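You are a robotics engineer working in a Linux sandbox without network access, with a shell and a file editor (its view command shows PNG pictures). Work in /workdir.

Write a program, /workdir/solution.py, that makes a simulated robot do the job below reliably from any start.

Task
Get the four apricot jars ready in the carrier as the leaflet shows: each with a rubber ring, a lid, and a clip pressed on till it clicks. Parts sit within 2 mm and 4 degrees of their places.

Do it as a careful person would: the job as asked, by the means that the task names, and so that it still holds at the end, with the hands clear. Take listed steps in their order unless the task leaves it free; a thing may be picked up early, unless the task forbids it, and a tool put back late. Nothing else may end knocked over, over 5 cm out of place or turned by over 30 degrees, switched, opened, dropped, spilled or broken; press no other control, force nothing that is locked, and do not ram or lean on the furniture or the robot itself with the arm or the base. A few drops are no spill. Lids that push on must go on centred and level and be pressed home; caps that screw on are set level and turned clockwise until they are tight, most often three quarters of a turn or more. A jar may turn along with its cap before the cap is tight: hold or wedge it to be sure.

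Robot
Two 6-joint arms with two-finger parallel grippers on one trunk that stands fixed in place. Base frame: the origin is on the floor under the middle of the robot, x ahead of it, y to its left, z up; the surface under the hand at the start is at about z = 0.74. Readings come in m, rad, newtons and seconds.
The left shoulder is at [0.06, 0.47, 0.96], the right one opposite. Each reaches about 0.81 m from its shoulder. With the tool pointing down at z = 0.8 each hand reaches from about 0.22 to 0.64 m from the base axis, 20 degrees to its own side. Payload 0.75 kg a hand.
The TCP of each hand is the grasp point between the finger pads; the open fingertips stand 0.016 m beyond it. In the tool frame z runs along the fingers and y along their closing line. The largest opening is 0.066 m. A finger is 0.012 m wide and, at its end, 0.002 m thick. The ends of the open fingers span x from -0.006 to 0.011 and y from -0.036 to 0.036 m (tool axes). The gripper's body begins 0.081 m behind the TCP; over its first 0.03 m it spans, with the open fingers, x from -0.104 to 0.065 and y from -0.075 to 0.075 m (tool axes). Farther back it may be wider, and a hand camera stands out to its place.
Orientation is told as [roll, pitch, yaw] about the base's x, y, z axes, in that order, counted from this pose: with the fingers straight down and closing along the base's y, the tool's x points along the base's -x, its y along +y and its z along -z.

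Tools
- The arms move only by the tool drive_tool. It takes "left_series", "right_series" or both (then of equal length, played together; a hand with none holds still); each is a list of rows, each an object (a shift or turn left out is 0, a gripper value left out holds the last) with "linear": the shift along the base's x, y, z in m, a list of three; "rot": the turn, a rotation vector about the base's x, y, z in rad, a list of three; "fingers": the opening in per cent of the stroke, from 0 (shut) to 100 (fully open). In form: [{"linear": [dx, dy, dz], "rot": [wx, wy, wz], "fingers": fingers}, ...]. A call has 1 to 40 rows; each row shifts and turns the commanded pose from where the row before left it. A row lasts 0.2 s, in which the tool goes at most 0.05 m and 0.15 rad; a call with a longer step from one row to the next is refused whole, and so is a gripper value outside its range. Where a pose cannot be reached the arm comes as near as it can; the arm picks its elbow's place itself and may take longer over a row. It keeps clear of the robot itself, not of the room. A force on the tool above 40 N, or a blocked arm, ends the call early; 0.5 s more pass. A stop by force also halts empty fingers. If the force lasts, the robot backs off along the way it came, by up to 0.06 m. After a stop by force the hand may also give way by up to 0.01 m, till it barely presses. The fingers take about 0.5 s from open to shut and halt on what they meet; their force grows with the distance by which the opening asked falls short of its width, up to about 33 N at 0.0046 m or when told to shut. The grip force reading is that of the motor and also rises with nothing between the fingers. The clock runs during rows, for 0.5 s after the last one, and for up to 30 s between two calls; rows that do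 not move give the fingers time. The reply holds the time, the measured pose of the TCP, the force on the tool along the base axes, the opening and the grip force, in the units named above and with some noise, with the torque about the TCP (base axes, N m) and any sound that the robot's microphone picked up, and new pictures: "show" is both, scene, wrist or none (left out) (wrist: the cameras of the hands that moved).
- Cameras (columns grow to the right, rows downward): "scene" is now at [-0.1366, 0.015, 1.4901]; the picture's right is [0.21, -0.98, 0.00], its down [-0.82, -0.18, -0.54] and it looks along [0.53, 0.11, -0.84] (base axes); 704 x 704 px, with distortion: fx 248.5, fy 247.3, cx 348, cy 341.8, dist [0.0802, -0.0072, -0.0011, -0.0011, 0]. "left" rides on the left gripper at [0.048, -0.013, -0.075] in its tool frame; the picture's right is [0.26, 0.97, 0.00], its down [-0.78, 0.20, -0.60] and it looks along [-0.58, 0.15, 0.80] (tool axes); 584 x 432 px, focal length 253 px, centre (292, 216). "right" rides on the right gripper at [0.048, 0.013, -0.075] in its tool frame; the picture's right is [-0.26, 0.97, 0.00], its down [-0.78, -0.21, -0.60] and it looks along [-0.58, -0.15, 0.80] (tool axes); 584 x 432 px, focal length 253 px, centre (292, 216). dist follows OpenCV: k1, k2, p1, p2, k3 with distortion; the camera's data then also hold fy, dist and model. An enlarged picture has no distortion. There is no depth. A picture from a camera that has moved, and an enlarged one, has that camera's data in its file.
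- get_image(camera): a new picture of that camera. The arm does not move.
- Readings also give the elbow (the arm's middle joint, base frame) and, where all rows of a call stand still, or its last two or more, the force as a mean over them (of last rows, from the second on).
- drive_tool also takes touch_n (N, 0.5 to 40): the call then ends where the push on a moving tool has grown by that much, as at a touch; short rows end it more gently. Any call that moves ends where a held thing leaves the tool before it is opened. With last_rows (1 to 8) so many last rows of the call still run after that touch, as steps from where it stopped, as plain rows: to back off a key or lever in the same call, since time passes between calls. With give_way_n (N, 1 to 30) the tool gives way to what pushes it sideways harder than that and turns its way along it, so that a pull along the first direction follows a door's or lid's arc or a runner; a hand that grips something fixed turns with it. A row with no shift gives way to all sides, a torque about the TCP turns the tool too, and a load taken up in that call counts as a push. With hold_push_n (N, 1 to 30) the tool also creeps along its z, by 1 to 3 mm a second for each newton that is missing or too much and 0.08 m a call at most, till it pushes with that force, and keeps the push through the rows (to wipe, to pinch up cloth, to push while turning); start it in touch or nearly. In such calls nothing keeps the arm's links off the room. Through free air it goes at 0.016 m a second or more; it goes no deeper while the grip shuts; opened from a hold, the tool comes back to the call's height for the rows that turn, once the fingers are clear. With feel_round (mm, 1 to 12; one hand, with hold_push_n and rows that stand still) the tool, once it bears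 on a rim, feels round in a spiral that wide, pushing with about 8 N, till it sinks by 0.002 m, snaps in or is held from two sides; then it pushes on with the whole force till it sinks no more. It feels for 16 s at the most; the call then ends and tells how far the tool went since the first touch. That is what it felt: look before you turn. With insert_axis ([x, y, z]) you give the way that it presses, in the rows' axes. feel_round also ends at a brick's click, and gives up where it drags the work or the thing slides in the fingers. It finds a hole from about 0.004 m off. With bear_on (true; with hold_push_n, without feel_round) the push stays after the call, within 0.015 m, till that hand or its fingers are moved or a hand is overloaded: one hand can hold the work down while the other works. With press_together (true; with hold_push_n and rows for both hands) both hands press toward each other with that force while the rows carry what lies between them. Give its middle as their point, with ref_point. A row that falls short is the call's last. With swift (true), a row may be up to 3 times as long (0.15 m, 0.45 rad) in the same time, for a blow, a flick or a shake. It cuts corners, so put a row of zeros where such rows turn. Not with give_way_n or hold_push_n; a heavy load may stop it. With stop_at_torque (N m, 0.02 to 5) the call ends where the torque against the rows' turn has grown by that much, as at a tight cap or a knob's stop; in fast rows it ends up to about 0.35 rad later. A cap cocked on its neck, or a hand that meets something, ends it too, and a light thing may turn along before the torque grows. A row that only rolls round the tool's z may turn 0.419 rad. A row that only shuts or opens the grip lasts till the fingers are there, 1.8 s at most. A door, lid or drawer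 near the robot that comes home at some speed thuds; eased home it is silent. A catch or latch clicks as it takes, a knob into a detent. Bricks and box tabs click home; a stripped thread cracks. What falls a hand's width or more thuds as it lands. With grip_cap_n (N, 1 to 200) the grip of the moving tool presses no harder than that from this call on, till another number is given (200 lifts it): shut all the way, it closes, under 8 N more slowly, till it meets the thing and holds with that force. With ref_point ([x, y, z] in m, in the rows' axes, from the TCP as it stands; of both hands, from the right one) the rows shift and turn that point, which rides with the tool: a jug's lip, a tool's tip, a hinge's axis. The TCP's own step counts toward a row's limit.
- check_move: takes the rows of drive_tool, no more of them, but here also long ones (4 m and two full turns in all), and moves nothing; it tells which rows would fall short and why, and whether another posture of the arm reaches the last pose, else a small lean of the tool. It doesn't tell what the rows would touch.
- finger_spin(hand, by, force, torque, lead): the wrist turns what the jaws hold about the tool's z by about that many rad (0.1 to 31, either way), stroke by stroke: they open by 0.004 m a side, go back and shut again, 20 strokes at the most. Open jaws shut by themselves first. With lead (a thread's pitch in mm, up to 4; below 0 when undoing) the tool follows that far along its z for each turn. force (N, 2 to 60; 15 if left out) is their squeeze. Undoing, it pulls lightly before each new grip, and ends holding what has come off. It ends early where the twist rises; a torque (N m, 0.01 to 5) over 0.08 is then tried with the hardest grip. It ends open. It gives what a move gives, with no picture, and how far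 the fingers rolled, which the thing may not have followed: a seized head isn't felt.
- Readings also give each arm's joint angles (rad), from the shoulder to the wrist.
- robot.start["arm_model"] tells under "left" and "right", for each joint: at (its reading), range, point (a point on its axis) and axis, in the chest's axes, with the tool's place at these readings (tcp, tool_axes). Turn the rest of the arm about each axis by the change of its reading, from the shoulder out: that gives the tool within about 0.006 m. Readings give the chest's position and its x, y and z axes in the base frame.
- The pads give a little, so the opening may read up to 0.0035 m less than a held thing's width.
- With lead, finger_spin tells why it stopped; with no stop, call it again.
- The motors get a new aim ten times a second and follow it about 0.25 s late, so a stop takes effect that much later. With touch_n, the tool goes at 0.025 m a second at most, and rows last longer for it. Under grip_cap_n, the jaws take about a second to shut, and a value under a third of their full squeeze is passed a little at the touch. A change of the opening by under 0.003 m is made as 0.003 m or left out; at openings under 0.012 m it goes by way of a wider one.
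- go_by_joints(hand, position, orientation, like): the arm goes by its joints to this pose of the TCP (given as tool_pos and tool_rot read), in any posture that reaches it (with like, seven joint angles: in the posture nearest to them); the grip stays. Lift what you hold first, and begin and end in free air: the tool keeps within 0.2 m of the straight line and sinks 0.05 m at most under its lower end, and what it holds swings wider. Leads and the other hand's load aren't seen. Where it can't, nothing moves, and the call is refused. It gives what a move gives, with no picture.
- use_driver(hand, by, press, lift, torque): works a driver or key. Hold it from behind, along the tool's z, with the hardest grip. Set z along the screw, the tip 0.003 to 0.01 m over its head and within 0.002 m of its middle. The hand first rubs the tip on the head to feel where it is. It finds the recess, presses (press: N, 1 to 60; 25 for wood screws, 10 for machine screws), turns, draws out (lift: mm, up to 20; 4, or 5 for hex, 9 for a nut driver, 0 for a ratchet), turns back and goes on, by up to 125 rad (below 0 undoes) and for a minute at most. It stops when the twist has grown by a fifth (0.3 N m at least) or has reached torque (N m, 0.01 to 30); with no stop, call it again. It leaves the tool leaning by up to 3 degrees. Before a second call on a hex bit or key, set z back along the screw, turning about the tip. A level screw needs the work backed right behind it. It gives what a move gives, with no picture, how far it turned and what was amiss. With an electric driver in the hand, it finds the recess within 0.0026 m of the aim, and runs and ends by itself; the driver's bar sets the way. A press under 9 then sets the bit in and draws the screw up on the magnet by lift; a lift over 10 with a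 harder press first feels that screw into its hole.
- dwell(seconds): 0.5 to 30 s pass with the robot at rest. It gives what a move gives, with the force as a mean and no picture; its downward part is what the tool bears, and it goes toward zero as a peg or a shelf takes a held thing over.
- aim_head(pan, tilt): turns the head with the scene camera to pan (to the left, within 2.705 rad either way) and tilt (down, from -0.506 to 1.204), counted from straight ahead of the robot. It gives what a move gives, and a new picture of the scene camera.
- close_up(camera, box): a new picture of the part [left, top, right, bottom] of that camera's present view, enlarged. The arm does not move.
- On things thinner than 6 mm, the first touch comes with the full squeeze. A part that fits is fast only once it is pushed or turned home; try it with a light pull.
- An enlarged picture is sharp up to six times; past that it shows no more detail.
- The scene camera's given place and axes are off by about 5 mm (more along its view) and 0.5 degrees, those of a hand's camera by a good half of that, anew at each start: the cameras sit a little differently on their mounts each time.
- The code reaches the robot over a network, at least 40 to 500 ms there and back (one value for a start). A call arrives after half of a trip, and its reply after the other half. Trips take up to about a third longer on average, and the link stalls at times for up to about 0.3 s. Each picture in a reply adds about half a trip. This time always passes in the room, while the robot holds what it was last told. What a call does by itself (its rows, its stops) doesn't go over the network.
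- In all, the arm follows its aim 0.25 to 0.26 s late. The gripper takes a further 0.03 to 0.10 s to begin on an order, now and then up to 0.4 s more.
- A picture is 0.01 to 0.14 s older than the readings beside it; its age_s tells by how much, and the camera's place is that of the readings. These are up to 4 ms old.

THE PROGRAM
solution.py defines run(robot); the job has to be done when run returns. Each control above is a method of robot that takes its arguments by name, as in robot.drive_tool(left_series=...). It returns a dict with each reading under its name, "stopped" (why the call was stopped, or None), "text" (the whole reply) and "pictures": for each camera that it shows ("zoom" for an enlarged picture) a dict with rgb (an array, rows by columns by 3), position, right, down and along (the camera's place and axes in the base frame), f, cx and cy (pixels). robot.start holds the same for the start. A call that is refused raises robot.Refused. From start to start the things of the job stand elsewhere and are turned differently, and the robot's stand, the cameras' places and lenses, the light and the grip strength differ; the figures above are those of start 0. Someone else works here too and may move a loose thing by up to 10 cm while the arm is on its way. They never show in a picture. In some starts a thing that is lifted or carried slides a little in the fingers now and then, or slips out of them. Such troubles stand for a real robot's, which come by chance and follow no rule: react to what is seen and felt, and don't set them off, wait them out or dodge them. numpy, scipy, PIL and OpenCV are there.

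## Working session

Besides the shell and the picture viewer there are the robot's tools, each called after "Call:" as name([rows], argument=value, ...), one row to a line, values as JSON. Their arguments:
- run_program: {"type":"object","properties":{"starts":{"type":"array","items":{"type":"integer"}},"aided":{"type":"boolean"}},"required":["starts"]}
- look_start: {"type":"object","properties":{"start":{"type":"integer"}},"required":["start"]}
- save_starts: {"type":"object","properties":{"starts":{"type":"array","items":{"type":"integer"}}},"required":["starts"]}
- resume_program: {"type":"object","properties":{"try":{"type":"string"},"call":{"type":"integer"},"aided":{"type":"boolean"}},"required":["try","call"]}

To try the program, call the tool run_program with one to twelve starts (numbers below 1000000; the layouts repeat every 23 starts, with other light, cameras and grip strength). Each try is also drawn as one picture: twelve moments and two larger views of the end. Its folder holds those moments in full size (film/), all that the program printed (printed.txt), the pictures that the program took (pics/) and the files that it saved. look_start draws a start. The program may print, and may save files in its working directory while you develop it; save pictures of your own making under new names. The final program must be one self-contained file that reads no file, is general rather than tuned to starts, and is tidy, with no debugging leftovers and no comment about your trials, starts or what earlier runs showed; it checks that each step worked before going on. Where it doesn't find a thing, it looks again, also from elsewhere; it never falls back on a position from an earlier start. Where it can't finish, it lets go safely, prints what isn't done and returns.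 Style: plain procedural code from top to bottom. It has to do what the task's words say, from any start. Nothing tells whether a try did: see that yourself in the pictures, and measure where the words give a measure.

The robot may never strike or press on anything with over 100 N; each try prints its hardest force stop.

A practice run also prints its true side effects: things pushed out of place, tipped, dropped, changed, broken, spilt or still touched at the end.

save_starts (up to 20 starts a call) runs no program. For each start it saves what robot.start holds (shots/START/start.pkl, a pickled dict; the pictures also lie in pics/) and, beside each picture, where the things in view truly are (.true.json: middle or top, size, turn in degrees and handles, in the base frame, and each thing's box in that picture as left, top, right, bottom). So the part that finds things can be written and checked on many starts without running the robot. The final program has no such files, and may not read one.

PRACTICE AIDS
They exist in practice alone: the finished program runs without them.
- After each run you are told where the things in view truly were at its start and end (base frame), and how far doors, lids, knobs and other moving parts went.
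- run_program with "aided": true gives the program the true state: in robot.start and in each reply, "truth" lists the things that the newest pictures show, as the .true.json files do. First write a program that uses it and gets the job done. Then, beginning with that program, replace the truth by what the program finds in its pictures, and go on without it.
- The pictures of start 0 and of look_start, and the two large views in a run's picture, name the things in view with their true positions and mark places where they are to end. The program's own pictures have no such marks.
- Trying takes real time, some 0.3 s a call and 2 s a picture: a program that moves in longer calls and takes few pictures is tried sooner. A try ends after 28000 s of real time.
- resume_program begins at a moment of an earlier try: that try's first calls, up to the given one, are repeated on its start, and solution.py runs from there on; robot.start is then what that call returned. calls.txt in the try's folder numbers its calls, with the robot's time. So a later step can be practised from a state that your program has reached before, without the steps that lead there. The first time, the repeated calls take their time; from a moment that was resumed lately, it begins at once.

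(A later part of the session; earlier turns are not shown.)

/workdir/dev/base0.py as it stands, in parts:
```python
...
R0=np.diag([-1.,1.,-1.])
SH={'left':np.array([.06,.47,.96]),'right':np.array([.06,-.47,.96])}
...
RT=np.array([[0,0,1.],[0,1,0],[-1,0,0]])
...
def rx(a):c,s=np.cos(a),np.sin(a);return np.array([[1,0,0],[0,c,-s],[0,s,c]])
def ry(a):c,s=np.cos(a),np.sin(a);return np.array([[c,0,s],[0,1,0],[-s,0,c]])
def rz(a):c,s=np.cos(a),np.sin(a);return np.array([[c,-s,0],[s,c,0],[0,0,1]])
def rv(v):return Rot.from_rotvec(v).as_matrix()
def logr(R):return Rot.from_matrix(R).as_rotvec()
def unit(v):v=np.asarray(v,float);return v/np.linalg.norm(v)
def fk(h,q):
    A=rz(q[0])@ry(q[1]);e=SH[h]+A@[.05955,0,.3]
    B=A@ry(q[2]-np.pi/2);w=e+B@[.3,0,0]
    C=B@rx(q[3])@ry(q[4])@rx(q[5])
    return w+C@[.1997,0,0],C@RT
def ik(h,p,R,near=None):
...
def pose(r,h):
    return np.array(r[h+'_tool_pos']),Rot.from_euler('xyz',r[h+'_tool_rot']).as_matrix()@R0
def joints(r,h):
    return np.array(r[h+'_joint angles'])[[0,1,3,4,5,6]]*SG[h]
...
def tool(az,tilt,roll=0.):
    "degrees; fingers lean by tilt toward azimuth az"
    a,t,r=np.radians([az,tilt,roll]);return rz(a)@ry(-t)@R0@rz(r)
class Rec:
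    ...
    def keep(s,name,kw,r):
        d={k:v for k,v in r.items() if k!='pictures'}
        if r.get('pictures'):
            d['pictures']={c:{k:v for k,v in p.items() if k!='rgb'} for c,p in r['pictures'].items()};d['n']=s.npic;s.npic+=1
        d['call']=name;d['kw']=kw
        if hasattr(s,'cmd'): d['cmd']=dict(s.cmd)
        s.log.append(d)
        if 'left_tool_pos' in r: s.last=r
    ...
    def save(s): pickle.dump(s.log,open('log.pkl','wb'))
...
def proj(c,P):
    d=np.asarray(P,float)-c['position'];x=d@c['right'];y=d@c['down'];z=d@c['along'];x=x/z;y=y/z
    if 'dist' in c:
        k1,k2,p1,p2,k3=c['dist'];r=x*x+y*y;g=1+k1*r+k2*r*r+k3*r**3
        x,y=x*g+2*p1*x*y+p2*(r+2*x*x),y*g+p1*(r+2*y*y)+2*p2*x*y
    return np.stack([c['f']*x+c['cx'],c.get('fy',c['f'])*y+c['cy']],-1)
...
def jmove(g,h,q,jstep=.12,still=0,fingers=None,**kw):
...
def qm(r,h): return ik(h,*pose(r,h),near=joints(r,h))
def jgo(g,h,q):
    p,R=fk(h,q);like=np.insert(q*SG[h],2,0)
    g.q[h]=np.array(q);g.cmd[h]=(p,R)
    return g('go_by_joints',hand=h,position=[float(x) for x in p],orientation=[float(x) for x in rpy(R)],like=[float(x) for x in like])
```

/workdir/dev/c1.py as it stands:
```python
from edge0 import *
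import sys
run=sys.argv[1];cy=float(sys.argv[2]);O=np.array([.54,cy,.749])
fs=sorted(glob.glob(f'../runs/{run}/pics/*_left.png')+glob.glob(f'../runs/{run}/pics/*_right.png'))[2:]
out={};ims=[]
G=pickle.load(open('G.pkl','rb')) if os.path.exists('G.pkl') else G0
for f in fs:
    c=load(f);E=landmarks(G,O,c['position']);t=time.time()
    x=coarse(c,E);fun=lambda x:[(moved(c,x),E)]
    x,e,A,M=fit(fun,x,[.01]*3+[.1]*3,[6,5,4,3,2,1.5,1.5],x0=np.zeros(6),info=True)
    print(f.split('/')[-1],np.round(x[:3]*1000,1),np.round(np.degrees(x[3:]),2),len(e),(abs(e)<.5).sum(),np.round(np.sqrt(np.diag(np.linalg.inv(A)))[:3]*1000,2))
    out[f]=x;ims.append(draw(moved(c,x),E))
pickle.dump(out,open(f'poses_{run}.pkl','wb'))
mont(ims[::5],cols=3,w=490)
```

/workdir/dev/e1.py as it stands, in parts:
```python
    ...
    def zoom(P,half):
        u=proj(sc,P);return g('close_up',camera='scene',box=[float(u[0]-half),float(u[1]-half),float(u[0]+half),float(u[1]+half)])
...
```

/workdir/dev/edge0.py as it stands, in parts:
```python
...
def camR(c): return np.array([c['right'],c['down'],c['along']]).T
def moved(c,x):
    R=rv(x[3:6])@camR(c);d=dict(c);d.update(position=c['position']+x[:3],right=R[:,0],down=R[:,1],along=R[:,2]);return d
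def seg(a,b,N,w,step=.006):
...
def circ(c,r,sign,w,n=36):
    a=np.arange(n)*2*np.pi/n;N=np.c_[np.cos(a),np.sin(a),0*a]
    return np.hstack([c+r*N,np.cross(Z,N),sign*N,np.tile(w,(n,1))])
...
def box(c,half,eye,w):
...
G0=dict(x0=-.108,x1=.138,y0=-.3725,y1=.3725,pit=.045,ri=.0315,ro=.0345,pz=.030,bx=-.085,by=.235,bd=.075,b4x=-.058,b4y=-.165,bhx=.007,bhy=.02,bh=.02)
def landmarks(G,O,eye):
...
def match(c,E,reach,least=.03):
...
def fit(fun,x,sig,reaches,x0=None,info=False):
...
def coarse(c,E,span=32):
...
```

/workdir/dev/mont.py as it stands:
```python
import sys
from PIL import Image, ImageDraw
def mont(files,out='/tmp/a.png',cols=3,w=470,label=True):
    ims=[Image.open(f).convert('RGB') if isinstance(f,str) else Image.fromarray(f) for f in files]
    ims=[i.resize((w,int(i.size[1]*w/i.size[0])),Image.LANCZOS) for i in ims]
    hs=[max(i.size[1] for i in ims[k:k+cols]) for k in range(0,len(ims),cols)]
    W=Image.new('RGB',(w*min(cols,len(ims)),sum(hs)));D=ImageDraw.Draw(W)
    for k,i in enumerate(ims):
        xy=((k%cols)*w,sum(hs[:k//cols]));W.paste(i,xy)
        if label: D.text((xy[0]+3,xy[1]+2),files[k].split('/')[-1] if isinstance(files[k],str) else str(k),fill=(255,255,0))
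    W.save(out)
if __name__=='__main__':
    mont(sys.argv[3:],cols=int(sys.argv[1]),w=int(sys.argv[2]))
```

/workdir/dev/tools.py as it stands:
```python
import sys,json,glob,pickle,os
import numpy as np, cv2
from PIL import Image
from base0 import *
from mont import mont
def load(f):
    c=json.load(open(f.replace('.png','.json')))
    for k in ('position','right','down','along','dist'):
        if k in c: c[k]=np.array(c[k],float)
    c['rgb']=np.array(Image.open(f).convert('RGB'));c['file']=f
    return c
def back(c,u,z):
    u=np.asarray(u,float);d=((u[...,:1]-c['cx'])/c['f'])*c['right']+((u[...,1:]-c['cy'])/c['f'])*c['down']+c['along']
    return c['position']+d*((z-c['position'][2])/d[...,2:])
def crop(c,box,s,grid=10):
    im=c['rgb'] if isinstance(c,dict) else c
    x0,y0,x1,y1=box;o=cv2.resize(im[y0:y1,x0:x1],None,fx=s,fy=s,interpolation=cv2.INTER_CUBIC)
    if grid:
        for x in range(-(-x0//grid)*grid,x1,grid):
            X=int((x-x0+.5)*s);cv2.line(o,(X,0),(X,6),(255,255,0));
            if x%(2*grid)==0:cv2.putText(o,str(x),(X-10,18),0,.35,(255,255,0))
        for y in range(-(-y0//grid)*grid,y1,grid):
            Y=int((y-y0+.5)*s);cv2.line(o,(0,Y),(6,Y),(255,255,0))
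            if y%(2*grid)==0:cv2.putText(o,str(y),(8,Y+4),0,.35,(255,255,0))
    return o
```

View /tmp/a.png

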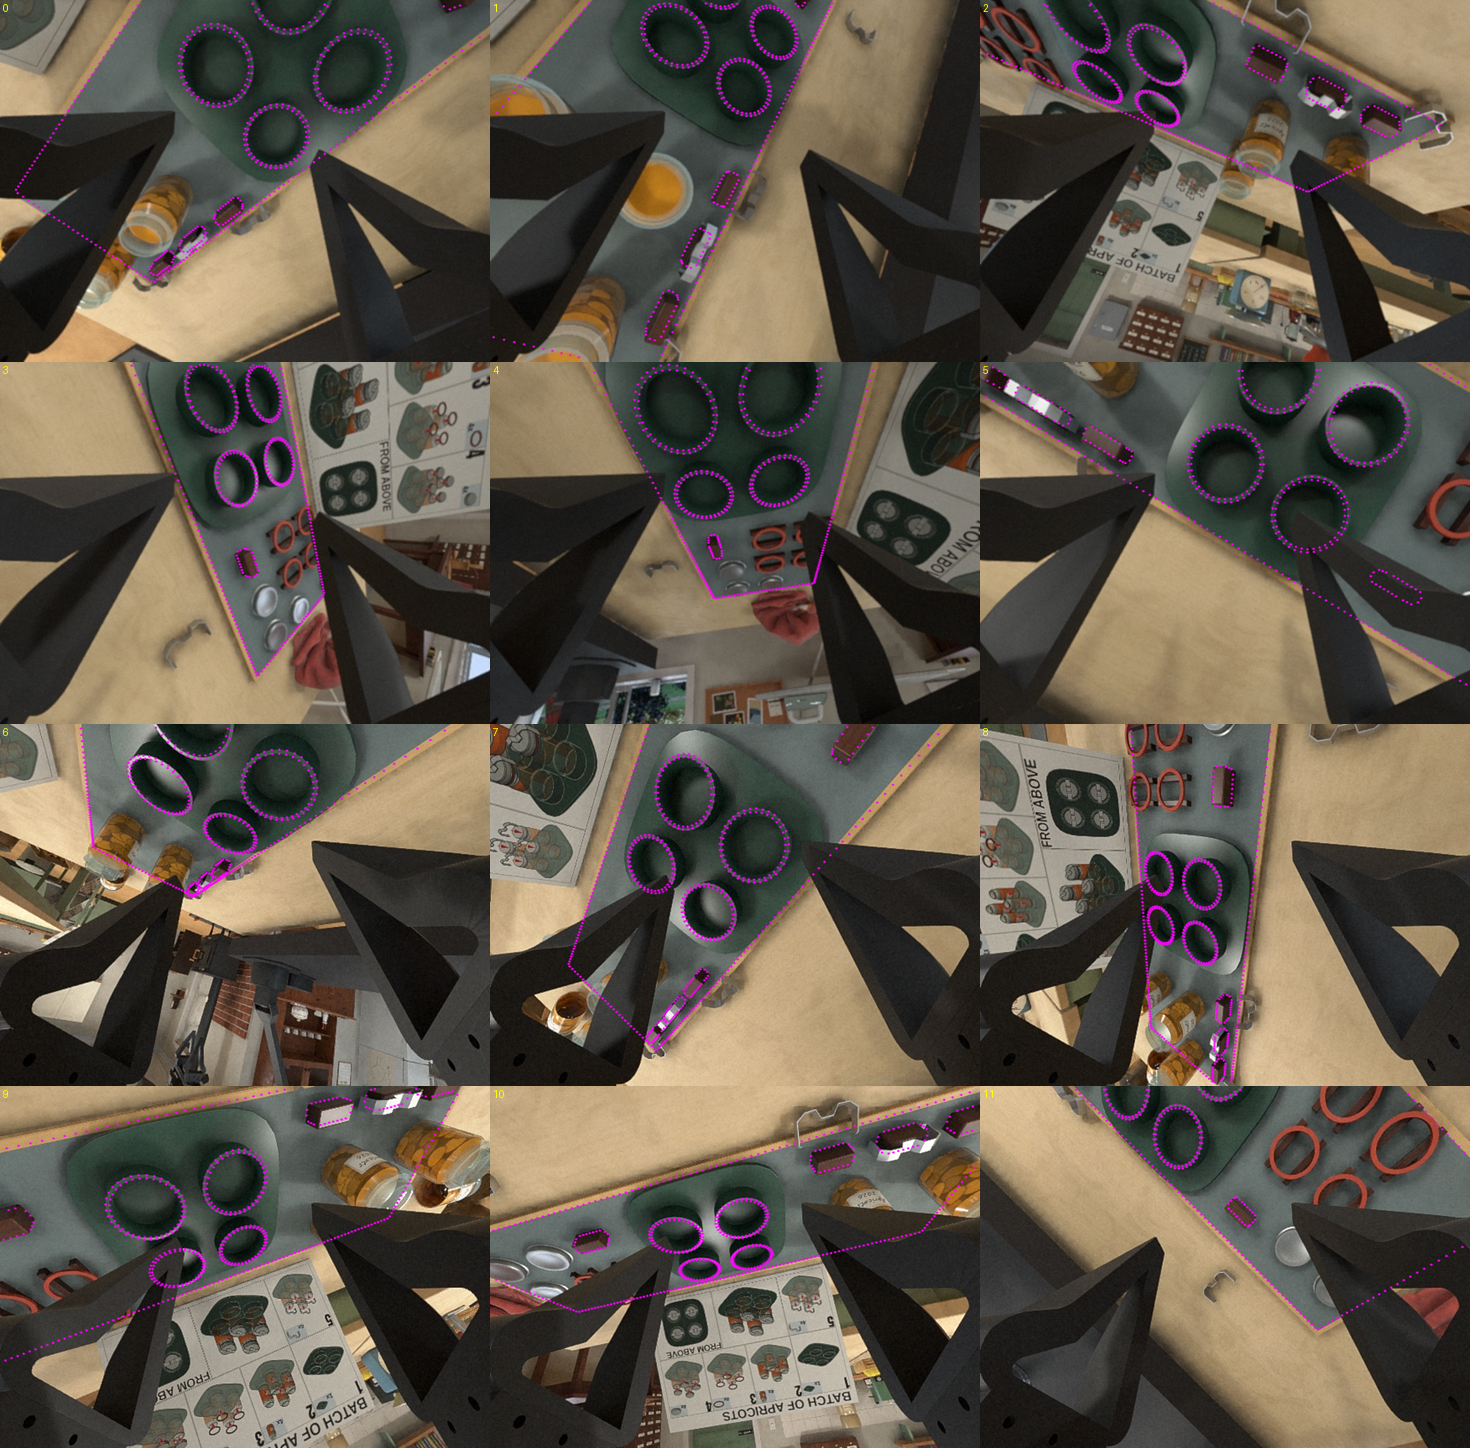

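```bash
cd /workdir/dev && cat > c2.py <<'EOF'
from edge0 import *
import edge0
RED=np.array([.5,-.5,0])
G=dict(G0);G.update(rri=.0225,rro=.0275,rx=.069,ry=-.2025,rz=.014,rly=.016,rlhx=.0275,rlhy=.004,rlh=.01,by=.235)
def full(G,O,eye):
    E=[landmarks(G,O,eye)]
    for sx in (-1,1):
        for sy in (-1,1):
            c=O+[G['rx']+sx*.036,G['ry']+sy*.0375,G['rz']]
            for r,s in ((G['rri'],1),(G['rro'],-1)):
                e=circ(c,r,s,RED,24);away=((eye-e[:,:3])*e[:,6:9]).sum(1)>0
                e[~away,2]-=.004
                E.append(np.c_[e,np.ones(len(e))])
            for k in (-1,1): E.append(box((c[0],c[1]+k*G['rly'],O[2]+G['rlh']/2),(G['rlhx'],G['rlhy'],G['rlh']/2),eye,COOL))
    return np.vstack(E)
if __name__=='__main__':
  keys=[k for k in G if k not in ('x0dummy',)]
  V=[]
  for run,cy in (('009_start0',.025),('009_start16',-.025)):
    O=np.array([.54,cy,.749])
    for f,x in pickle.load(open(f'poses_{run}.pkl','rb')).items(): V.append([load(f),O,x])
    for f in sorted(glob.glob(f'../runs/{run}/pics/*zoom.png')):
        c=load(f);E=full(G,O,c['position']);x=coarse(c,E,24);x=fit(lambda x:[(moved(c,x),E)],x,[.005]*3+[.01]*3,[6,5,4,3,2,1.5],x0=np.zeros(6));V.append([c,O,x])
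  import types
  def fixedseg(a,b,N,w,step=.006,_s=seg):
    L=np.linalg.norm(np.subtract(b,a));return _s(a,b,N,w,L/(60 if L>.5 else 24 if L>.2 else 8 if L>.045 else 6 if L>.025 else 2))
  edge0.seg=fixedseg
  for it,reach in enumerate((3,2.5,2,1.5,1.5,1.2)):
    S=np.zeros((len(keys),)*2);b=np.zeros(len(keys));keep=[];tot=[]
    for v in V:
        c,O,x=v;cm=moved(c,x);E=full(G,O,cm['position']);i,u,n=match(cm,E,reach)
        res=lambda cm,E:((proj(cm,E[i,:3])-u)*n).sum(1);r=res(cm,E)
        Jp=np.array([(res(moved(c,x+1e-5*e),E)-r)/1e-5 for e in np.eye(6)]).T
        Jg=np.array([(res(cm,full({**G,k:G[k]+1e-5},O,cm['position']))-r)/1e-5 for k in keys]).T
        w=1/(1+(r/max(.4,reach*.4))**2)**2;tot.append(r)
        A=Jp.T@(w[:,None]*Jp)+np.eye(6)*1e2;B=Jp.T@(w[:,None]*Jg);g=Jp.T@(w*r);Ai=np.linalg.inv(A)
        S+=Jg.T@(w[:,None]*Jg)-B.T@Ai@B;b+=Jg.T@(w*r)-B.T@Ai@g;keep.append((Ai,B,g))
    pri=np.array([1e13 if k in ('pit',) else 1e4 for k in keys]);d=-np.linalg.solve(S+np.diag(pri),b)
    for k,e in zip(keys,d): G[k]+=e
    for v,(Ai,B,g) in zip(V,keep): v[2]=v[2]-Ai@(g+B@d)
    print(np.median(abs(np.concatenate(tot))),{k:round(float(G[k])*1000,2) for k in keys})
  pickle.dump(G,open('G.pkl','wb'));pickle.dump({v[0]['file']:v[2] for v in V},open('poses_all.pkl','wb'))
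  for v in V:
    if 'zoom' in v[0]['file']: print(v[0]['file'],np.round(v[2][:3]*1000,1),np.round(np.degrees(v[2][3:]),2))
EOF
python3 c1.py 009_start16 -.025 | awk 'NR%6==0'; time python3 c2.py
```

```text
017_left.png [7.  9.8 6. ] [-2.84  2.49  2.23] 340 168 [0.44 0.35 0.23]
030_left.png [4.  0.3 2.8] [-1.38  2.69  2.44] 326 192 [0.41 0.48 0.41]
042_left.png [0.8 7.  5.6] [-4.3   1.64  1.71] 429 236 [0.6  0.37 0.47]
054_left.png [10.5  7.3 -4.1] [0.18 4.78 2.72] 289 147 [1.19 0.73 0.63]
067_right.png [ 15.4 -11.   -7.8] [ 1.47  5.61 -0.43] 221 138 [1.31 0.62 0.23]
078_right.png [ 0.3 -0.4 -2.3] [ 2.96  1.18 -0.4 ] 424 205 [0.32 0.19 0.28]
086_right.png [-0.9 -2.6 -3.2] [2.34 0.98 0.09] 364 225 [0.49 0.37 0.33]
097_right.png [ 6.7 -7.4 -2.7] [ 1.45  1.75 -0.72] 377 197 [0.4  0.26 0.3 ]
110_right.png [-5.6 -6.4  0.5] [ 1.53 -0.25 -0.77] 145 84 [0.45 0.35 0.2 ]
0.6120921686627291 {'x0': -107.67, 'x1': 136.84, 'y0': -372.07, 'y1': 371.71, 'pit': 45.0, 'ri': 31.94, 'ro': 34.96, 'pz': 29.58, 'bx': -84.97, 'by': 235.09, 'bd': 74.99, 'b4x': -58.7, 'b4y': -165.24, 'bhx': 7.41, 'bhy': 19.75, 'bh': 20.93, 'rri': 22.4, 'rro': 27.45, 'rx': 68.88, 'ry': -202.7, 'rz': 13.87, 'rly': 16.05, 'rlhx': 28.21, 'rlhy': 4.02, 'rlh': 9.36}
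0.3789153690924794 {'x0': -107.37, 'x1': 136.44, 'y0': -371.79, 'y1': 371.54, 'pit': 45.0, 'ri': 32.07, 'ro': 35.08, 'pz': 29.46, 'bx': -84.95, 'by': 235.07, 'bd': 75.02, 'b4x': -59.23, 'b4y': -165.19, 'bhx': 7.77, 'bhy': 19.55, 'bh': 21.8, 'rri': 22.36, 'rro': 27.4, 'rx': 68.89, 'ry': -202.69, 'rz': 13.88, 'rly': 16.06, 'rlhx': 28.75, 'rlhy': 3.95, 'rlh': 9.11}
0.2927719601826205 {'x0': -107.16, 'x1': 136.35, 'y0': -371.65, 'y1': 371.55, 'pit': 45.0, 'ri': 32.12, 'ro': 35.1, 'pz': 29.48, 'bx': -84.93, 'by': 235.07, 'bd': 75.03, 'b4x': -59.5, 'b4y': -165.15, 'bhx': 7.98, 'bhy': 19.43, 'bh': 22.29, 'rri': 22.36, 'rro': 27.36, 'rx': 68.92, 'ry': -202.64, 'rz': 13.94, 'rly': 16.05, 'rlhx': 29.06, 'rlhy': 3.86, 'rlh': 9.06}
0.25131249095440567 {'x0': -107.02, 'x1': 136.34, 'y0': -371.64, 'y1': 371.63, 'pit': 45.0, 'ri': 32.14, 'ro': 35.11, 'pz': 29.5, 'bx': -84.94, 'by': 235.1, 'bd': 75.06, 'b4x': -59.65, 'b4y': -165.14, 'bhx': 8.11, 'bhy': 19.36, 'bh': 22.54, 'rri': 22.39, 'rro': 27.33, 'rx': 68.95, 'ry': -202.61, 'rz': 13.98, 'rly': 16.04, 'rlhx': 29.23, 'rlhy': 3.79, 'rlh': 9.06}
0.23049903774976738 {'x0': -106.94, 'x1': 136.33, 'y0': -371.62, 'y1': 371.63, 'pit': 45.0, 'ri': 32.15, 'ro': 35.11, 'pz': 29.51, 'bx': -84.94, 'by': 235.11, 'bd': 75.07, 'b4x': -59.77, 'b4y': -165.14, 'bhx': 8.2, 'bhy': 19.31, 'bh': 22.72, 'rri': 22.42, 'rro': 27.32, 'rx': 68.97, 'ry': -202.57, 'rz': 14.0, 'rly': 16.02, 'rlhx': 29.34, 'rlhy': 3.75, 'rlh': 9.04}
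0.2053865460057722 {'x0': -106.9, 'x1': 136.32, 'y0': -371.63, 'y1': 371.65, 'pit': 45.0, 'ri': 32.16, 'ro': 35.11, 'pz': 29.5, 'bx': -84.95, 'by': 235.13, 'bd': 75.08, 'b4x': -59.83, 'b4y': -165.14, 'bhx': 8.24, 'bhy': 19.27, 'bh': 22.79, 'rri': 22.45, 'rro': 27.31, 'rx': 68.98, 'ry': -202.56, 'rz': 14.0, 'rly': 16.01, 'rlhx': 29.4, 'rlhy': 3.72, 'rlh': 9.03}
../runs/009_start0/pics/005_zoom.png [ 1.9 -6.2  1.4] [0.17 0.26 0.02]
../runs/009_start0/pics/006_zoom.png [ 1.8 -5.4  2.9] [0.13 0.32 0.01]
../runs/009_start0/pics/007_zoom.png [ 1.6 -5.9  3.1] [0.16 0.33 0.01]
../runs/009_start16/pics/005_zoom.png [1.8 3.5 3.4] [-0.04 -0.46 -0.39]
../runs/009_start16/pics/006_zoom.png [1.7 4.4 5.1] [-0.08 -0.4  -0.4 ]
../runs/009_start16/pics/007_zoom.png [1.6 3.4 5.7] [-0.03 -0.37 -0.37]
real	2m14.384s
user	2m13.710s
sys	0m0.349s
```

```bash
cd /workdir/dev && cat > c3.py <<'EOF'
from edge0 import *
from c2 import full
from scipy.optimize import least_squares
G=pickle.load(open('G.pkl','rb'));PO=pickle.load(open('poses_all.pkl','rb'))
D={}
for run,cy in (('009_start0',.025),('009_start16',-.025)):
    L=pickle.load(open(f'../runs/{run}/log.pkl','rb'));O=np.array([.54,cy,.749])
    for h in SH:
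        fs=sorted(glob.glob(f'../runs/{run}/pics/*_{h}.png'));recs=[d for d in L if h in d.get('pictures',{})]
        assert len(fs)==len(recs);T=[];rows=[]
        for f,d in zip(fs,recs):
            c=load(f)
            if h+'_tool_pos' in d:
                p,R=pose(d,h);T.append(np.r_[R.T@(c['position']-p),logr(R.T@camR(c))]);qq=joints(d,h)
            if f in PO:
                x=PO[f];E=full(G,O,moved(c,x)['position'])
                x,e,A,M=fit(lambda x:[(moved(c,x),E)],x,[.02]*3+[.1]*3,[1.5,1.2],x0=np.zeros(6),info=True)
                rows.append(dict(f=f,c={k:v for k,v in c.items() if k not in('rgb','img')},x=x,A=A,q=qq,d=d))
        T=np.array(T);print(run,h,np.round(T.mean(0),5),T.std(0))
        D[run,h]=(T.mean(0),rows)
pickle.dump(D,open('D.pkl','wb'))
EOF
python3 c3.py
cat > c4.py <<'EOF'
from edge0 import *
from scipy.optimize import least_squares
D=pickle.load(open('D.pkl','rb'))
def chain(h,q):
    A0=rz(q[0]);A=A0@ry(q[1]);e=SH[h]+A@[.05955,0,.3]
    B=A@ry(q[2]-np.pi/2);w=e+B@[.3,0,0];B2=B@rx(q[3]);B3=B2@ry(q[4]);C=B3@rx(q[5])
    pts=np.array([SH[h],SH[h],e,w,w,w]);ax=np.array([Z,A0[:,1],A0[:,1],B[:,0],B2[:,1],B3[:,0]])
    return pts,ax,w+C@[.1997,0,0],C@RT,e,w
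def grav(h,q):
    pts,ax,p,R,e,w=chain(h,q)
    ms=[(.79,SH[h]+.7*(e-SH[h]),1),(.32,e+.35*(w-e),2),(.41,e+.83*(w-e),3),(.115,w+.04*R[:,2],4),(.7,w+R@[-.02,0,.09],5)]
    return np.array([sum(np.cross(c-pts[j],[0,0,-9.81*m])@ax[j] for m,c,k in ms if k>=j) for j in range(6)])
def prep(key):
    T,rows=D[key];h=key[1];C=rv(T[3:]);t=T[:3]
    for r in rows:
        c=r['c'];R=Rot.from_matrix(camR(c)).as_matrix()@C.T;p=c['position']-R@t
        r['qq']=ik(h,p,R,near=r['q']);m=moved(c,r['x']);r['p']=m['position'];r['R']=camR(m);r['g']=grav(h,r['qq']);r['W']=np.linalg.cholesky(r['A']).T
    return h,t,C,rows
if __name__=='__main__':
  for key in D:
    h,t,C,rows=prep(key)
    def res(x,use):
        x=x*use;out=[]
        for r in rows:
            p,R=fk(h,r['qq']+x[:6]+x[6:12]*r['g']+x[24:30]*np.tanh(r['g']/.05));pc=p+R@(t+x[12:15]);Rc=R@rv(x[15:18])@C
            B=rv(x[21:24]);pc=B@(pc-SH[h])+SH[h]+x[18:21];Rc=B@Rc
            out.append(np.r_[pc-r['p'],logr(Rc@r['R'].T)])
        return np.array(out)
    for name,use in (('off+mount',[0,2]),('off+grav+mount',[0,1,2]),('off+grav+mount+base',[0,1,2,3]),('all',[0,1,2,3,4])):
        u=np.zeros(30)
        for k in use:u[6*k:6*k+6]=1
        s=least_squares(lambda x:np.r_[(res(x,u)/[.0005,.0005,.0005,.002,.002,.002]).ravel(),x/.03],np.zeros(30),loss='soft_l1')
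        e=res(s.x,u);print(key,name,'mad',np.round(np.median(abs(e),0)*1480,2));
        if name!='off+mount':print(np.round(s.x.reshape(5,6)[use]*1000,1))
EOF
python3 c4.py
```

```text
009_start0 left [ 0.0483 -0.0128 -0.0746 -0.5442 -0.4189  1.265 ] [0.0004 0.0004 0.0003 0.0013 0.001  0.0006]
009_start0 right [ 0.0481  0.0128 -0.0744 -0.4479 -0.5828  1.7602] [0.0004 0.0004 0.0002 0.0011 0.001  0.0007]
009_start16 left [ 0.0482 -0.0126 -0.0747 -0.5438 -0.4184  1.2632] [0.0005 0.0004 0.0002 0.0011 0.0009 0.0008]
009_start16 right [ 0.0483  0.0128 -0.0746 -0.4483 -0.5821  1.758 ] [0.0005 0.0005 0.0002 0.0008 0.0009 0.0008]
('009_start0', 'left') off+mount mad [0.8  0.83 0.77 2.56 1.98 2.49]
('009_start0', 'left') off+grav+mount mad [0.89 1.08 0.83 2.73 2.12 1.76]
[[-13.3  13.   -7.   39.2   7.2  13.5]
 [ -0.   -0.2  -1.2  -3.2   9.9  -2.2]
 [ -2.6   1.4   0.8   3.4  -0.8  13.5]]
('009_start0', 'left') off+grav+mount+base mad [0.31 0.35 0.24 1.02 1.88 0.67]
[[-5.3  6.9  7.3 34.7  5.2 15. ]
 [ 0.  -0.1 -2.3 -2.3  3.2 -1.6]
 [-2.6  0.9  1.8  1.8 -0.5 15. ]
 [ 0.8 -1.9  1.3  3.7 -2.8 -5.3]]
('009_start0', 'left') all mad [0.31 0.36 0.23 0.99 1.92 0.69]
[[-5.3  3.5  3.8 34.7  5.2 15. ]
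 [-0.  -0.1 -2.4 -2.4  2.4 -4.9]
 [-2.6  0.9  1.8  1.8 -0.5 15. ]
 [ 0.8 -1.9  1.3  3.6 -2.9 -5.3]
 [-0.   3.5  3.8  0.   0.2  0.3]]
('009_start0', 'right') off+mount mad [1.36 1.23 0.52 3.02 1.85 4.66]
('009_start0', 'right') off+grav+mount mad [1.11 1.33 0.54 2.76 2.12 4.08]
[[ -5.3  -9.4 -10.4  23.5 -23.8  14.5]
 [ -0.   -0.4   8.7   2.5 -16.4 -45.2]
 [  1.5   1.6  -2.9   5.1  -7.   14.4]]
('009_start0', 'right') off+grav+mount+base mad [0.25 0.24 0.24 0.89 0.89 0.47]
[[ -2.2   6.6  -1.6  21.2 -17.5  14.6]
 [  0.   -0.    1.2   6.5  -0.7 -12.1]
 [  1.3   1.5  -2.4   4.2  -7.8  14.5]
 [ -2.2  -2.6  -0.6   8.5  -5.3  -2.2]]
('009_start0', 'right') all mad [0.26 0.23 0.24 0.96 0.88 0.41]
[[ -2.2   3.3  -1.   21.1 -17.5  14.6]
 [ -0.   -0.    1.3   7.8  -0.5   4.7]
 [  1.3   1.5  -2.4   4.3  -7.9  14.5]
 [ -2.2  -2.6  -0.6   8.5  -5.3  -2.2]
 [ -0.    3.3  -1.   -0.3  -0.1  -1.2]]
('009_start16', 'left') off+mount mad [0.41 0.62 0.43 1.17 4.24 1.03]
('009_start16', 'left') off+grav+mount mad [0.44 0.67 0.42 1.4  3.02 1.79]
[[ 30.1  -0.8  -3.6 -71.6   9.9   2.1]
 [ -0.   -0.1   2.4 -12.7 -12.2 -19.3]
 [ -2.3  -1.2  -1.7  -4.7  -2.3   2.1]]
('009_start16', 'left') off+grav+mount+base mad [0.19 0.3  0.25 0.71 1.04 0.45]
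[[  9.9  15.2   4.4 -72.   10.7  -2.8]
 [  0.    0.1   0.1   3.4  -6.3  -9.4]
 [ -2.2  -0.9  -1.   -2.9  -4.3  -2.7]
 [  4.3   4.3  -0.9 -11.8 -16.9   9.9]]
('009_start16', 'left') all mad [0.18 0.29 0.26 0.72 0.98 0.43]
[[  9.9   7.8   2.3 -72.   10.7  -2.8]
 [ -0.    0.1   0.    2.5  -6.5  -3. ]
 [ -2.2  -0.9  -1.   -2.9  -4.3  -2.7]
 [  4.3   4.3  -0.8 -11.9 -17.1   9.9]
 [ -0.    7.8   2.3   0.3   0.   -0.5]]
('009_start16', 'right') off+mount mad [0.47 0.42 0.49 2.42 2.04 0.86]
('009_start16', 'right') off+grav+mount mad [0.43 0.42 0.26 2.2  2.36 1.17]
[[-23.4   8.9  -2.9  54.3   9.1 -10.3]
 [  0.   -1.    0.8  -4.9  -6.5 -10.2]
 [ -3.    0.1   2.6   0.5  -2.4 -10.3]]
('009_start16', 'right') off+grav+mount+base mad [0.3  0.23 0.11 0.93 1.28 0.52]
[[-7.3 -3.5  3.3 51.4  8.7 -5.6]
 [ 0.   0.2  0.4 -1.6 -4.7 -8.2]
 [-3.1  0.7  2.4  0.6 -3.2 -5.7]
 [ 3.7 -3.  -2.5  4.8 -2.8 -7.3]]
('009_start16', 'right') all mad [0.3  0.25 0.09 1.06 1.38 0.47]
[[-7.3 -1.7  1.4 51.4  8.7 -5.6]
 [-0.   0.2  0.5 -3.1 -4.6 -0.2]
 [-3.1  0.7  2.4  0.6 -3.2 -5.7]
 [ 3.7 -2.9 -2.6  5.1 -3.1 -7.3]
 [-0.  -1.7  1.4  0.6  0.  -0.7]]
```

```bash
cd /workdir/dev && cat > c5.py <<'EOF'
from c4 import *
CAL={}
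for key in D:
    h,t,C,rows=prep(key)
    def model(x,q,h=h,t=t,C=C):
        p,R=fk(h,q+x[:6]);pc=p+R@(t+x[6:9]);Rc=R@rv(x[9:12])@C;B=rv(x[15:18])
        return B@(pc-SH[h])+SH[h]+x[12:15],B@Rc
    def res(x):
        out=[]
        for r in rows:
            pc,Rc=model(x,r['qq']);out.append(r['W']@np.r_[pc-r['p'],logr(Rc@r['R'].T)]/3)
        return np.r_[np.ravel(out),x/np.repeat([.03,.03,.003,.005,.005,.015],3)]
    s=least_squares(res,np.zeros(18),loss='soft_l1');print(key,np.round(s.x*1000,1),np.median(abs(s.fun))*1.48*3)
    CAL[key]=(s.x,t,C)
pickle.dump(CAL,open('CAL.pkl','wb'))
EOF
python3 c5.py
cat > m1.py <<'EOF'
from edge0 import *
CAL=pickle.load(open('CAL.pkl','rb'))
def truecam(f,h,run='009_start0'):
    c=load(f);x,t,C=CAL[run,h];R=Rot.from_matrix(camR(c)).as_matrix()@C.T;q=ik(h,c['position']-R@t,R)
    p,R=fk(h,q+x[:6]);pc=p+R@(t+x[6:9]);Rc=R@rv(x[9:12])@C;B=rv(x[15:18]);Rc=B@Rc
    c.update(position=B@(pc-SH[h])+SH[h]+x[12:15],right=Rc[:,0],down=Rc[:,1],along=Rc[:,2]);return c
def ortho(c,P,ex,ey,half,ppm):
    s=(np.arange(int(2*half*ppm*1000))+.5)/ppm/1000-half
    X=np.array(P)+s[None,:,None]*np.array(ex)-s[:,None,None]*np.array(ey);u=(proj(c,X)-.5).astype(np.float32)
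    o=cv2.remap(c['rgb'],u[...,0],u[...,1],cv2.INTER_CUBIC);n=len(s)
    for k in range(-int(half*200),int(half*200)+1):
        a=int(round(n/2+k*5*ppm));col=(255,255,0) if k%2==0 else (0,255,255)
        ov=o.copy();cv2.line(ov,(a,0),(a,n),col);cv2.line(ov,(0,a),(n,a),col);o=cv2.addWeighted(ov,.25,o,.75,0)
        if k%2==0: cv2.putText(o,str(5*k),(a-8,12),0,.4,(255,255,0));cv2.putText(o,str(-5*k),(2,a+4),0,.4,(255,255,0))
    return o
if __name__=='__main__':
    d='../runs/006_start0/pics/'
    c=truecam(d+'023_zoom.png','left');P=np.array([.521,.347,.829]);v=unit((P-c['position'])*[1,1,0]);print(c['position'])
    a=ortho(c,P,np.cross(v,Z),Z,.04,9)
    c=truecam(d+'012_zoom.png','right');P=back(c,[240,240],.752);print(P)
    b=ortho(c,P,[1,0,0],[0,1,0],.04,9)
    c=truecam(d+'020_zoom.png','left');e=ortho(c,[.521,.347,.847],[1,0,0],[0,1,0],.04,9)
    c=truecam(d+'007_zoom.png','right');f=ortho(c,[.497,-.305,.760],[1,0,0],[0,1,0],.04,9)
    mont([a,b,e,f],cols=2,w=720,label=False)
EOF
python3 m1.py
```

```text
('009_start0', 'left') [-8.6  7.2  0.4 34.7  4.7 29.2 -3.   0.3  1.8  2.  -0.4  0.6  1.  -1.9  1.1  1.9 -4.8 -2.1] 2.085010508626056
('009_start0', 'right') [ -4.9   2.2   0.2  21.2 -16.9  26.7   1.5   0.7  -2.6   4.   -7.5   0.5  -3.2  -2.1  -0.6   4.6  -0.9  -1.2] 1.8417124078705243
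('009_start16', 'left') [ 16.5  11.2   3.2 -71.9  10.2  -4.9  -2.5  -0.7  -0.   -2.4  -3.9   0.    3.5   4.4   0.2  -7.2 -12.5   3.7] 1.7978701926337002
('009_start16', 'right') [-13.2   4.2  -0.3  51.6   7.7 -12.6  -3.5   0.8   3.7   0.6  -2.4  -0.5   2.   -3.3   0.3   5.1  -2.9  -3.1] 1.8683869203314853
[0.3418 0.3745 0.9111]
[ 0.3537 -0.1933  0.752 ]
```

View /tmp/a.png

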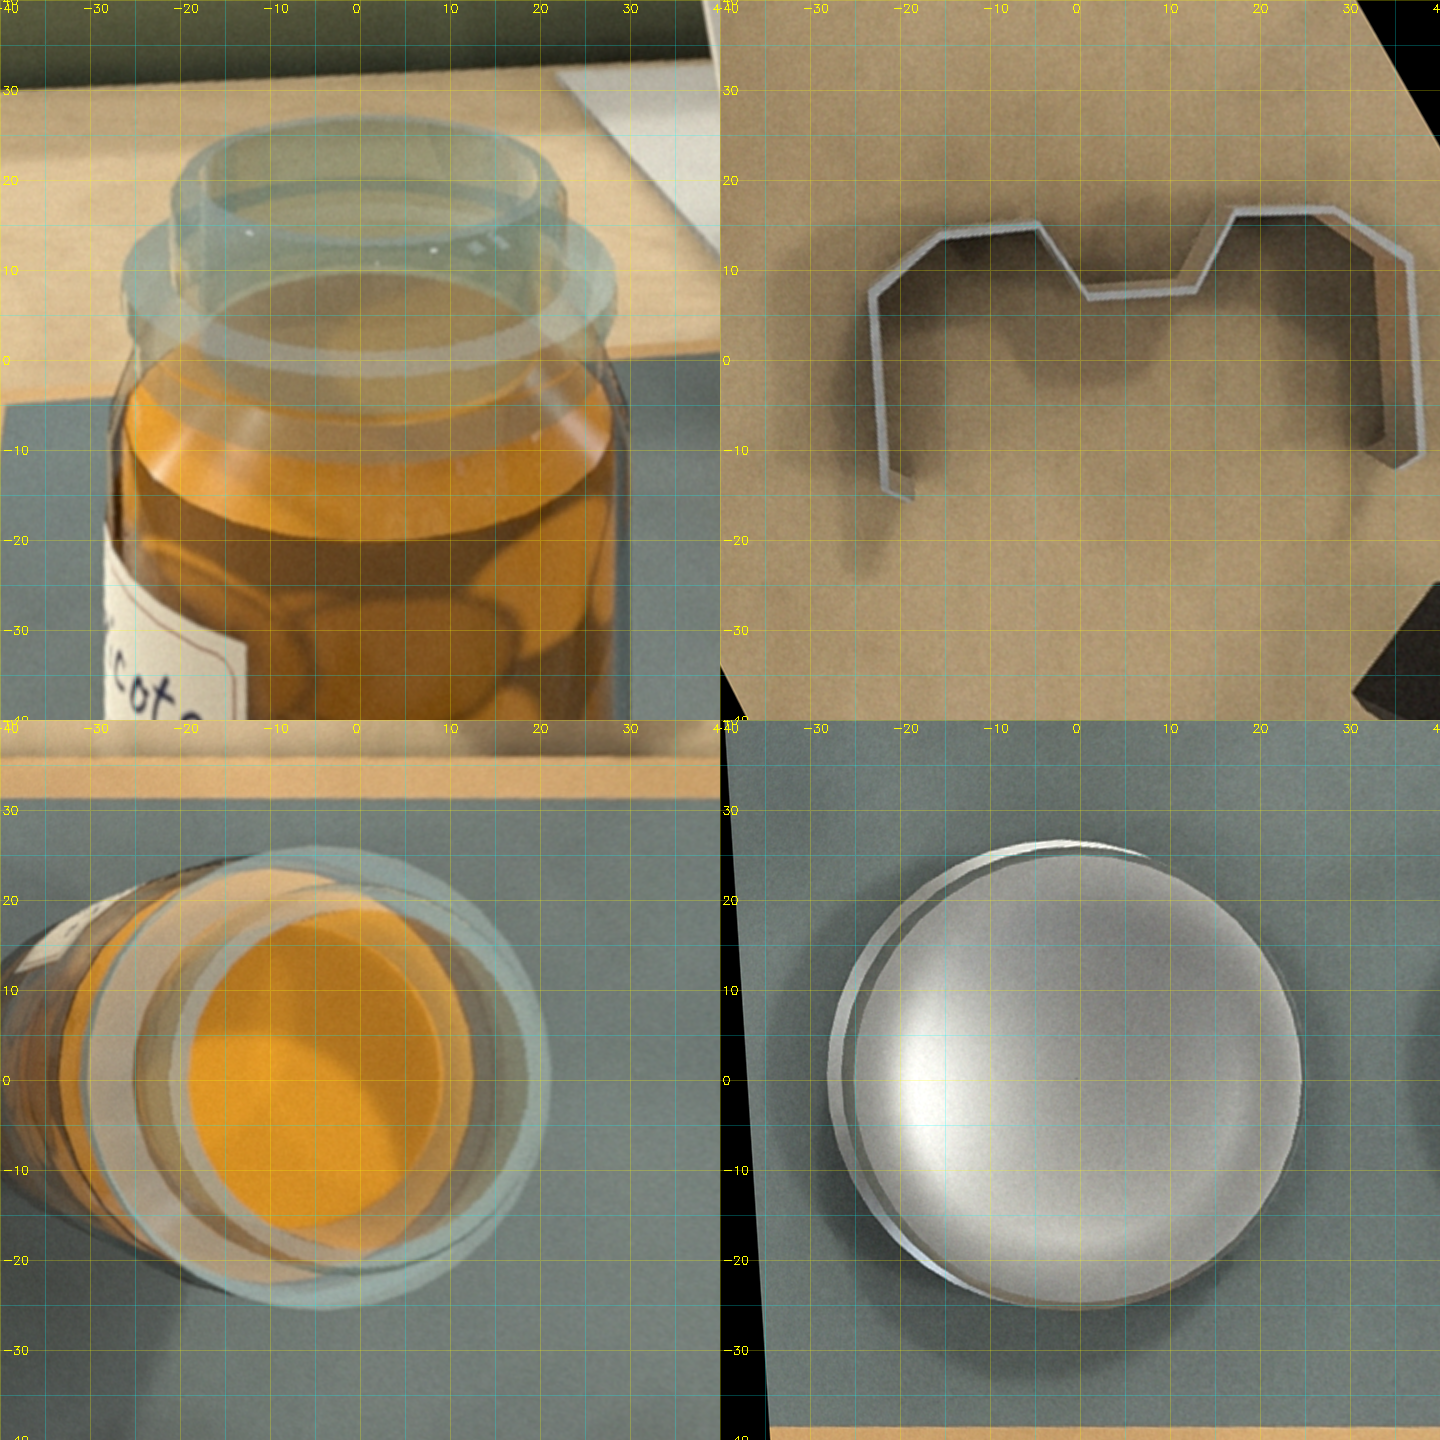

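```bash
cd /workdir/dev && cat > e6.py <<'EOF'
def run(robot):
    g=Rec(robot);g.q={h:qm(robot.start,h) for h in SH}
    jmove(g,'left',ik('left',np.array([.3,.35,1.05]),R0))
    h='right';P=np.array([.56,-.06,.9]);R=tool(40,30);q0=ik(h,P,R)
    r=jgo(g,h,q0-.03)
    r=jmove(g,h,q0)
    for s in range(1,40): r=jmove(g,h,q0+.001*s)
    for k in range(8):
        jmove(g,h,ik(h,P+[0,0,.03],R));jmove(g,h,q0,jstep=.02)
    for k in range(8):
        jmove(g,h,q0-.05);jmove(g,h,q0,jstep=.01)
    for k in range(8):
        jmove(g,h,q0-.05);jmove(g,h,q0,jstep=.05)
    for k in range(10): g('dwell',seconds=1)
    jgo(g,h,q0)
    for d in (.02,.04,.06,.07,.08,.09,.1):
        w=P-.1997*R[:,2]-SH[h];print(np.linalg.norm(w)+d,robot.check_move(right_series=[{'linear':list(map(float,unit(w)*d))}])['text'])
    g.save()
EOF
cat base0.py e6.py > ../solution.py
cat > jl.py <<'EOF'
from tools import *
def fused(d,h):
    q=joints(d,h);p=np.array(d[h+'_tool_pos']);p0=fk(h,q)[0];J=np.array([(fk(h,q+1e-6*e)[0]-p0)/1e-6 for e in np.eye(6)]).T
    return q+J.T@np.linalg.solve(J@J.T+np.eye(3)*(.1/.55)**2,p-p0)
if __name__=='__main__':
  L=pickle.load(open(f'../runs/{sys.argv[1]}/log.pkl','rb'));h=sys.argv[2]
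  for k,d in enumerate(L):
    if 'cmd' not in d or h+'_tool_pos' not in d: continue
    q=fused(d,h);qc=ik(h,*d['cmd'][h],near=q);p,R=pose(d,h)
    if k>42 and k<91 and k%2==1: continue
    print(k,d['call'][:5],np.round(q*1000,1),np.round((q-qc)*1000,1),np.round((p-d['cmd'][h][0])*1000,1))
EOF
```

```text
(no output)
```

Call:
run_program(starts=[0], aided=true)

```text
start 0: the program ran to its end; ended at 111 s after 108 calls; force stops 0; side effects: none; picture: runs/010_start0/film.png
truly, at the start (base frame, m): jar carrier middle [0.54, 0.025, 0.764], turned -90.0 degrees; apricot jar middle [0.615, 0.225, 0.798], turned -90.0 degrees; rubber ring middle [0.645, -0.14, 0.761], turned -90.0 degrees; tin lid middle [0.694, -0.31, 0.752], turned 29.0 degrees; apricot jar middle [0.622, 0.484, 0.768], turned -4.0 degrees; rubber ring middle [0.645, -0.215, 0.761], turned -90.0 degrees; tin lid middle [0.573, -0.305, 0.754], turned -90.0 degrees; apricot jar middle [0.525, 0.225, 0.798], turned -90.0 degrees; rubber ring middle [0.573, -0.14, 0.761], turned -90.0 degrees; tin lid middle [0.497, -0.305, 0.754], turned -90.0 degrees; apricot jar middle [0.521, 0.347, 0.798], turned -167.0 degrees; rubber ring middle [0.573, -0.215, 0.761], turned -90.0 degrees; tin lid middle [0.497, -0.225, 0.754], turned -90.0 degrees; spring clip middle [0.42, 0.176, 0.753], turned -91.0 degrees; spring clip middle [0.455, 0.26, 0.767], turned -90.0 degrees; spring clip middle [0.439, 0.385, 0.755], turned -113.0 degrees
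truly, at the end (base frame, m): jar carrier middle [0.54, 0.025, 0.764], turned -90.0 degrees; apricot jar middle [0.615, 0.225, 0.798], turned -90.0 degrees; rubber ring middle [0.645, -0.14, 0.761], turned -90.0 degrees; tin lid middle [0.694, -0.31, 0.752], turned 29.0 degrees; apricot jar middle [0.622, 0.484, 0.768], turned -4.0 degrees; rubber ring middle [0.645, -0.215, 0.761], turned -90.0 degrees; tin lid middle [0.573, -0.305, 0.754], turned -90.0 degrees; apricot jar middle [0.525, 0.225, 0.798], turned -90.0 degrees; rubber ring middle [0.573, -0.14, 0.761], turned -90.0 degrees; tin lid middle [0.497, -0.305, 0.754], turned -90.0 degrees; apricot jar middle [0.521, 0.347, 0.798], turned -167.0 degrees; rubber ring middle [0.573, -0.215, 0.761], turned -90.0 degrees; tin lid middle [0.497, -0.225, 0.754], turned -90.0 degrees; spring clip middle [0.42, 0.176, 0.753], turned -91.0 degrees; spring clip middle [0.455, 0.26, 0.767], turned -90.0 degrees; spring clip middle [0.439, 0.385, 0.755], turned -113.0 degrees
0.578307799032017 every row is in reach
0.598307799032017 every row is in reach
0.6183077990320169 right hand would fall short: row 1 (row 1: the arm is stretched; short by 0.013 m and 0.0 rad; no clear posture reaches the last pose from here; it does with the tool turned by [0.332, -0.401, 0.0] rad about the base axes)
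0.628307799032017 right hand would fall short: row 1 (row 1: joint 2 at its end (1 is at the shoulder); short by 0.023 m and 0.0 rad; no clear posture reaches the last pose from here; it does with the tool turned by [0.332, -0.401, 0.0] rad about the base axes)
0.638307799032017 right hand would fall short: row 1 (row 1: the arm is stretched; short by 0.033 m and 0.0 rad; no clear posture reaches the last pose from here; it does with the tool turned by [0.332, -0.401, 0.0] rad about the base axes)
0.648307799032017 right hand would fall short: row 1 (row 1: the arm is stretched; short by 0.043 m and 0.0 rad; no clear posture reaches the last pose from here)
0.658307799032017 right hand would fall short: row 1 (row 1: the arm is stretched; short by 0.053 m and 0.0 rad; no clear posture reaches the last pose from here)
```

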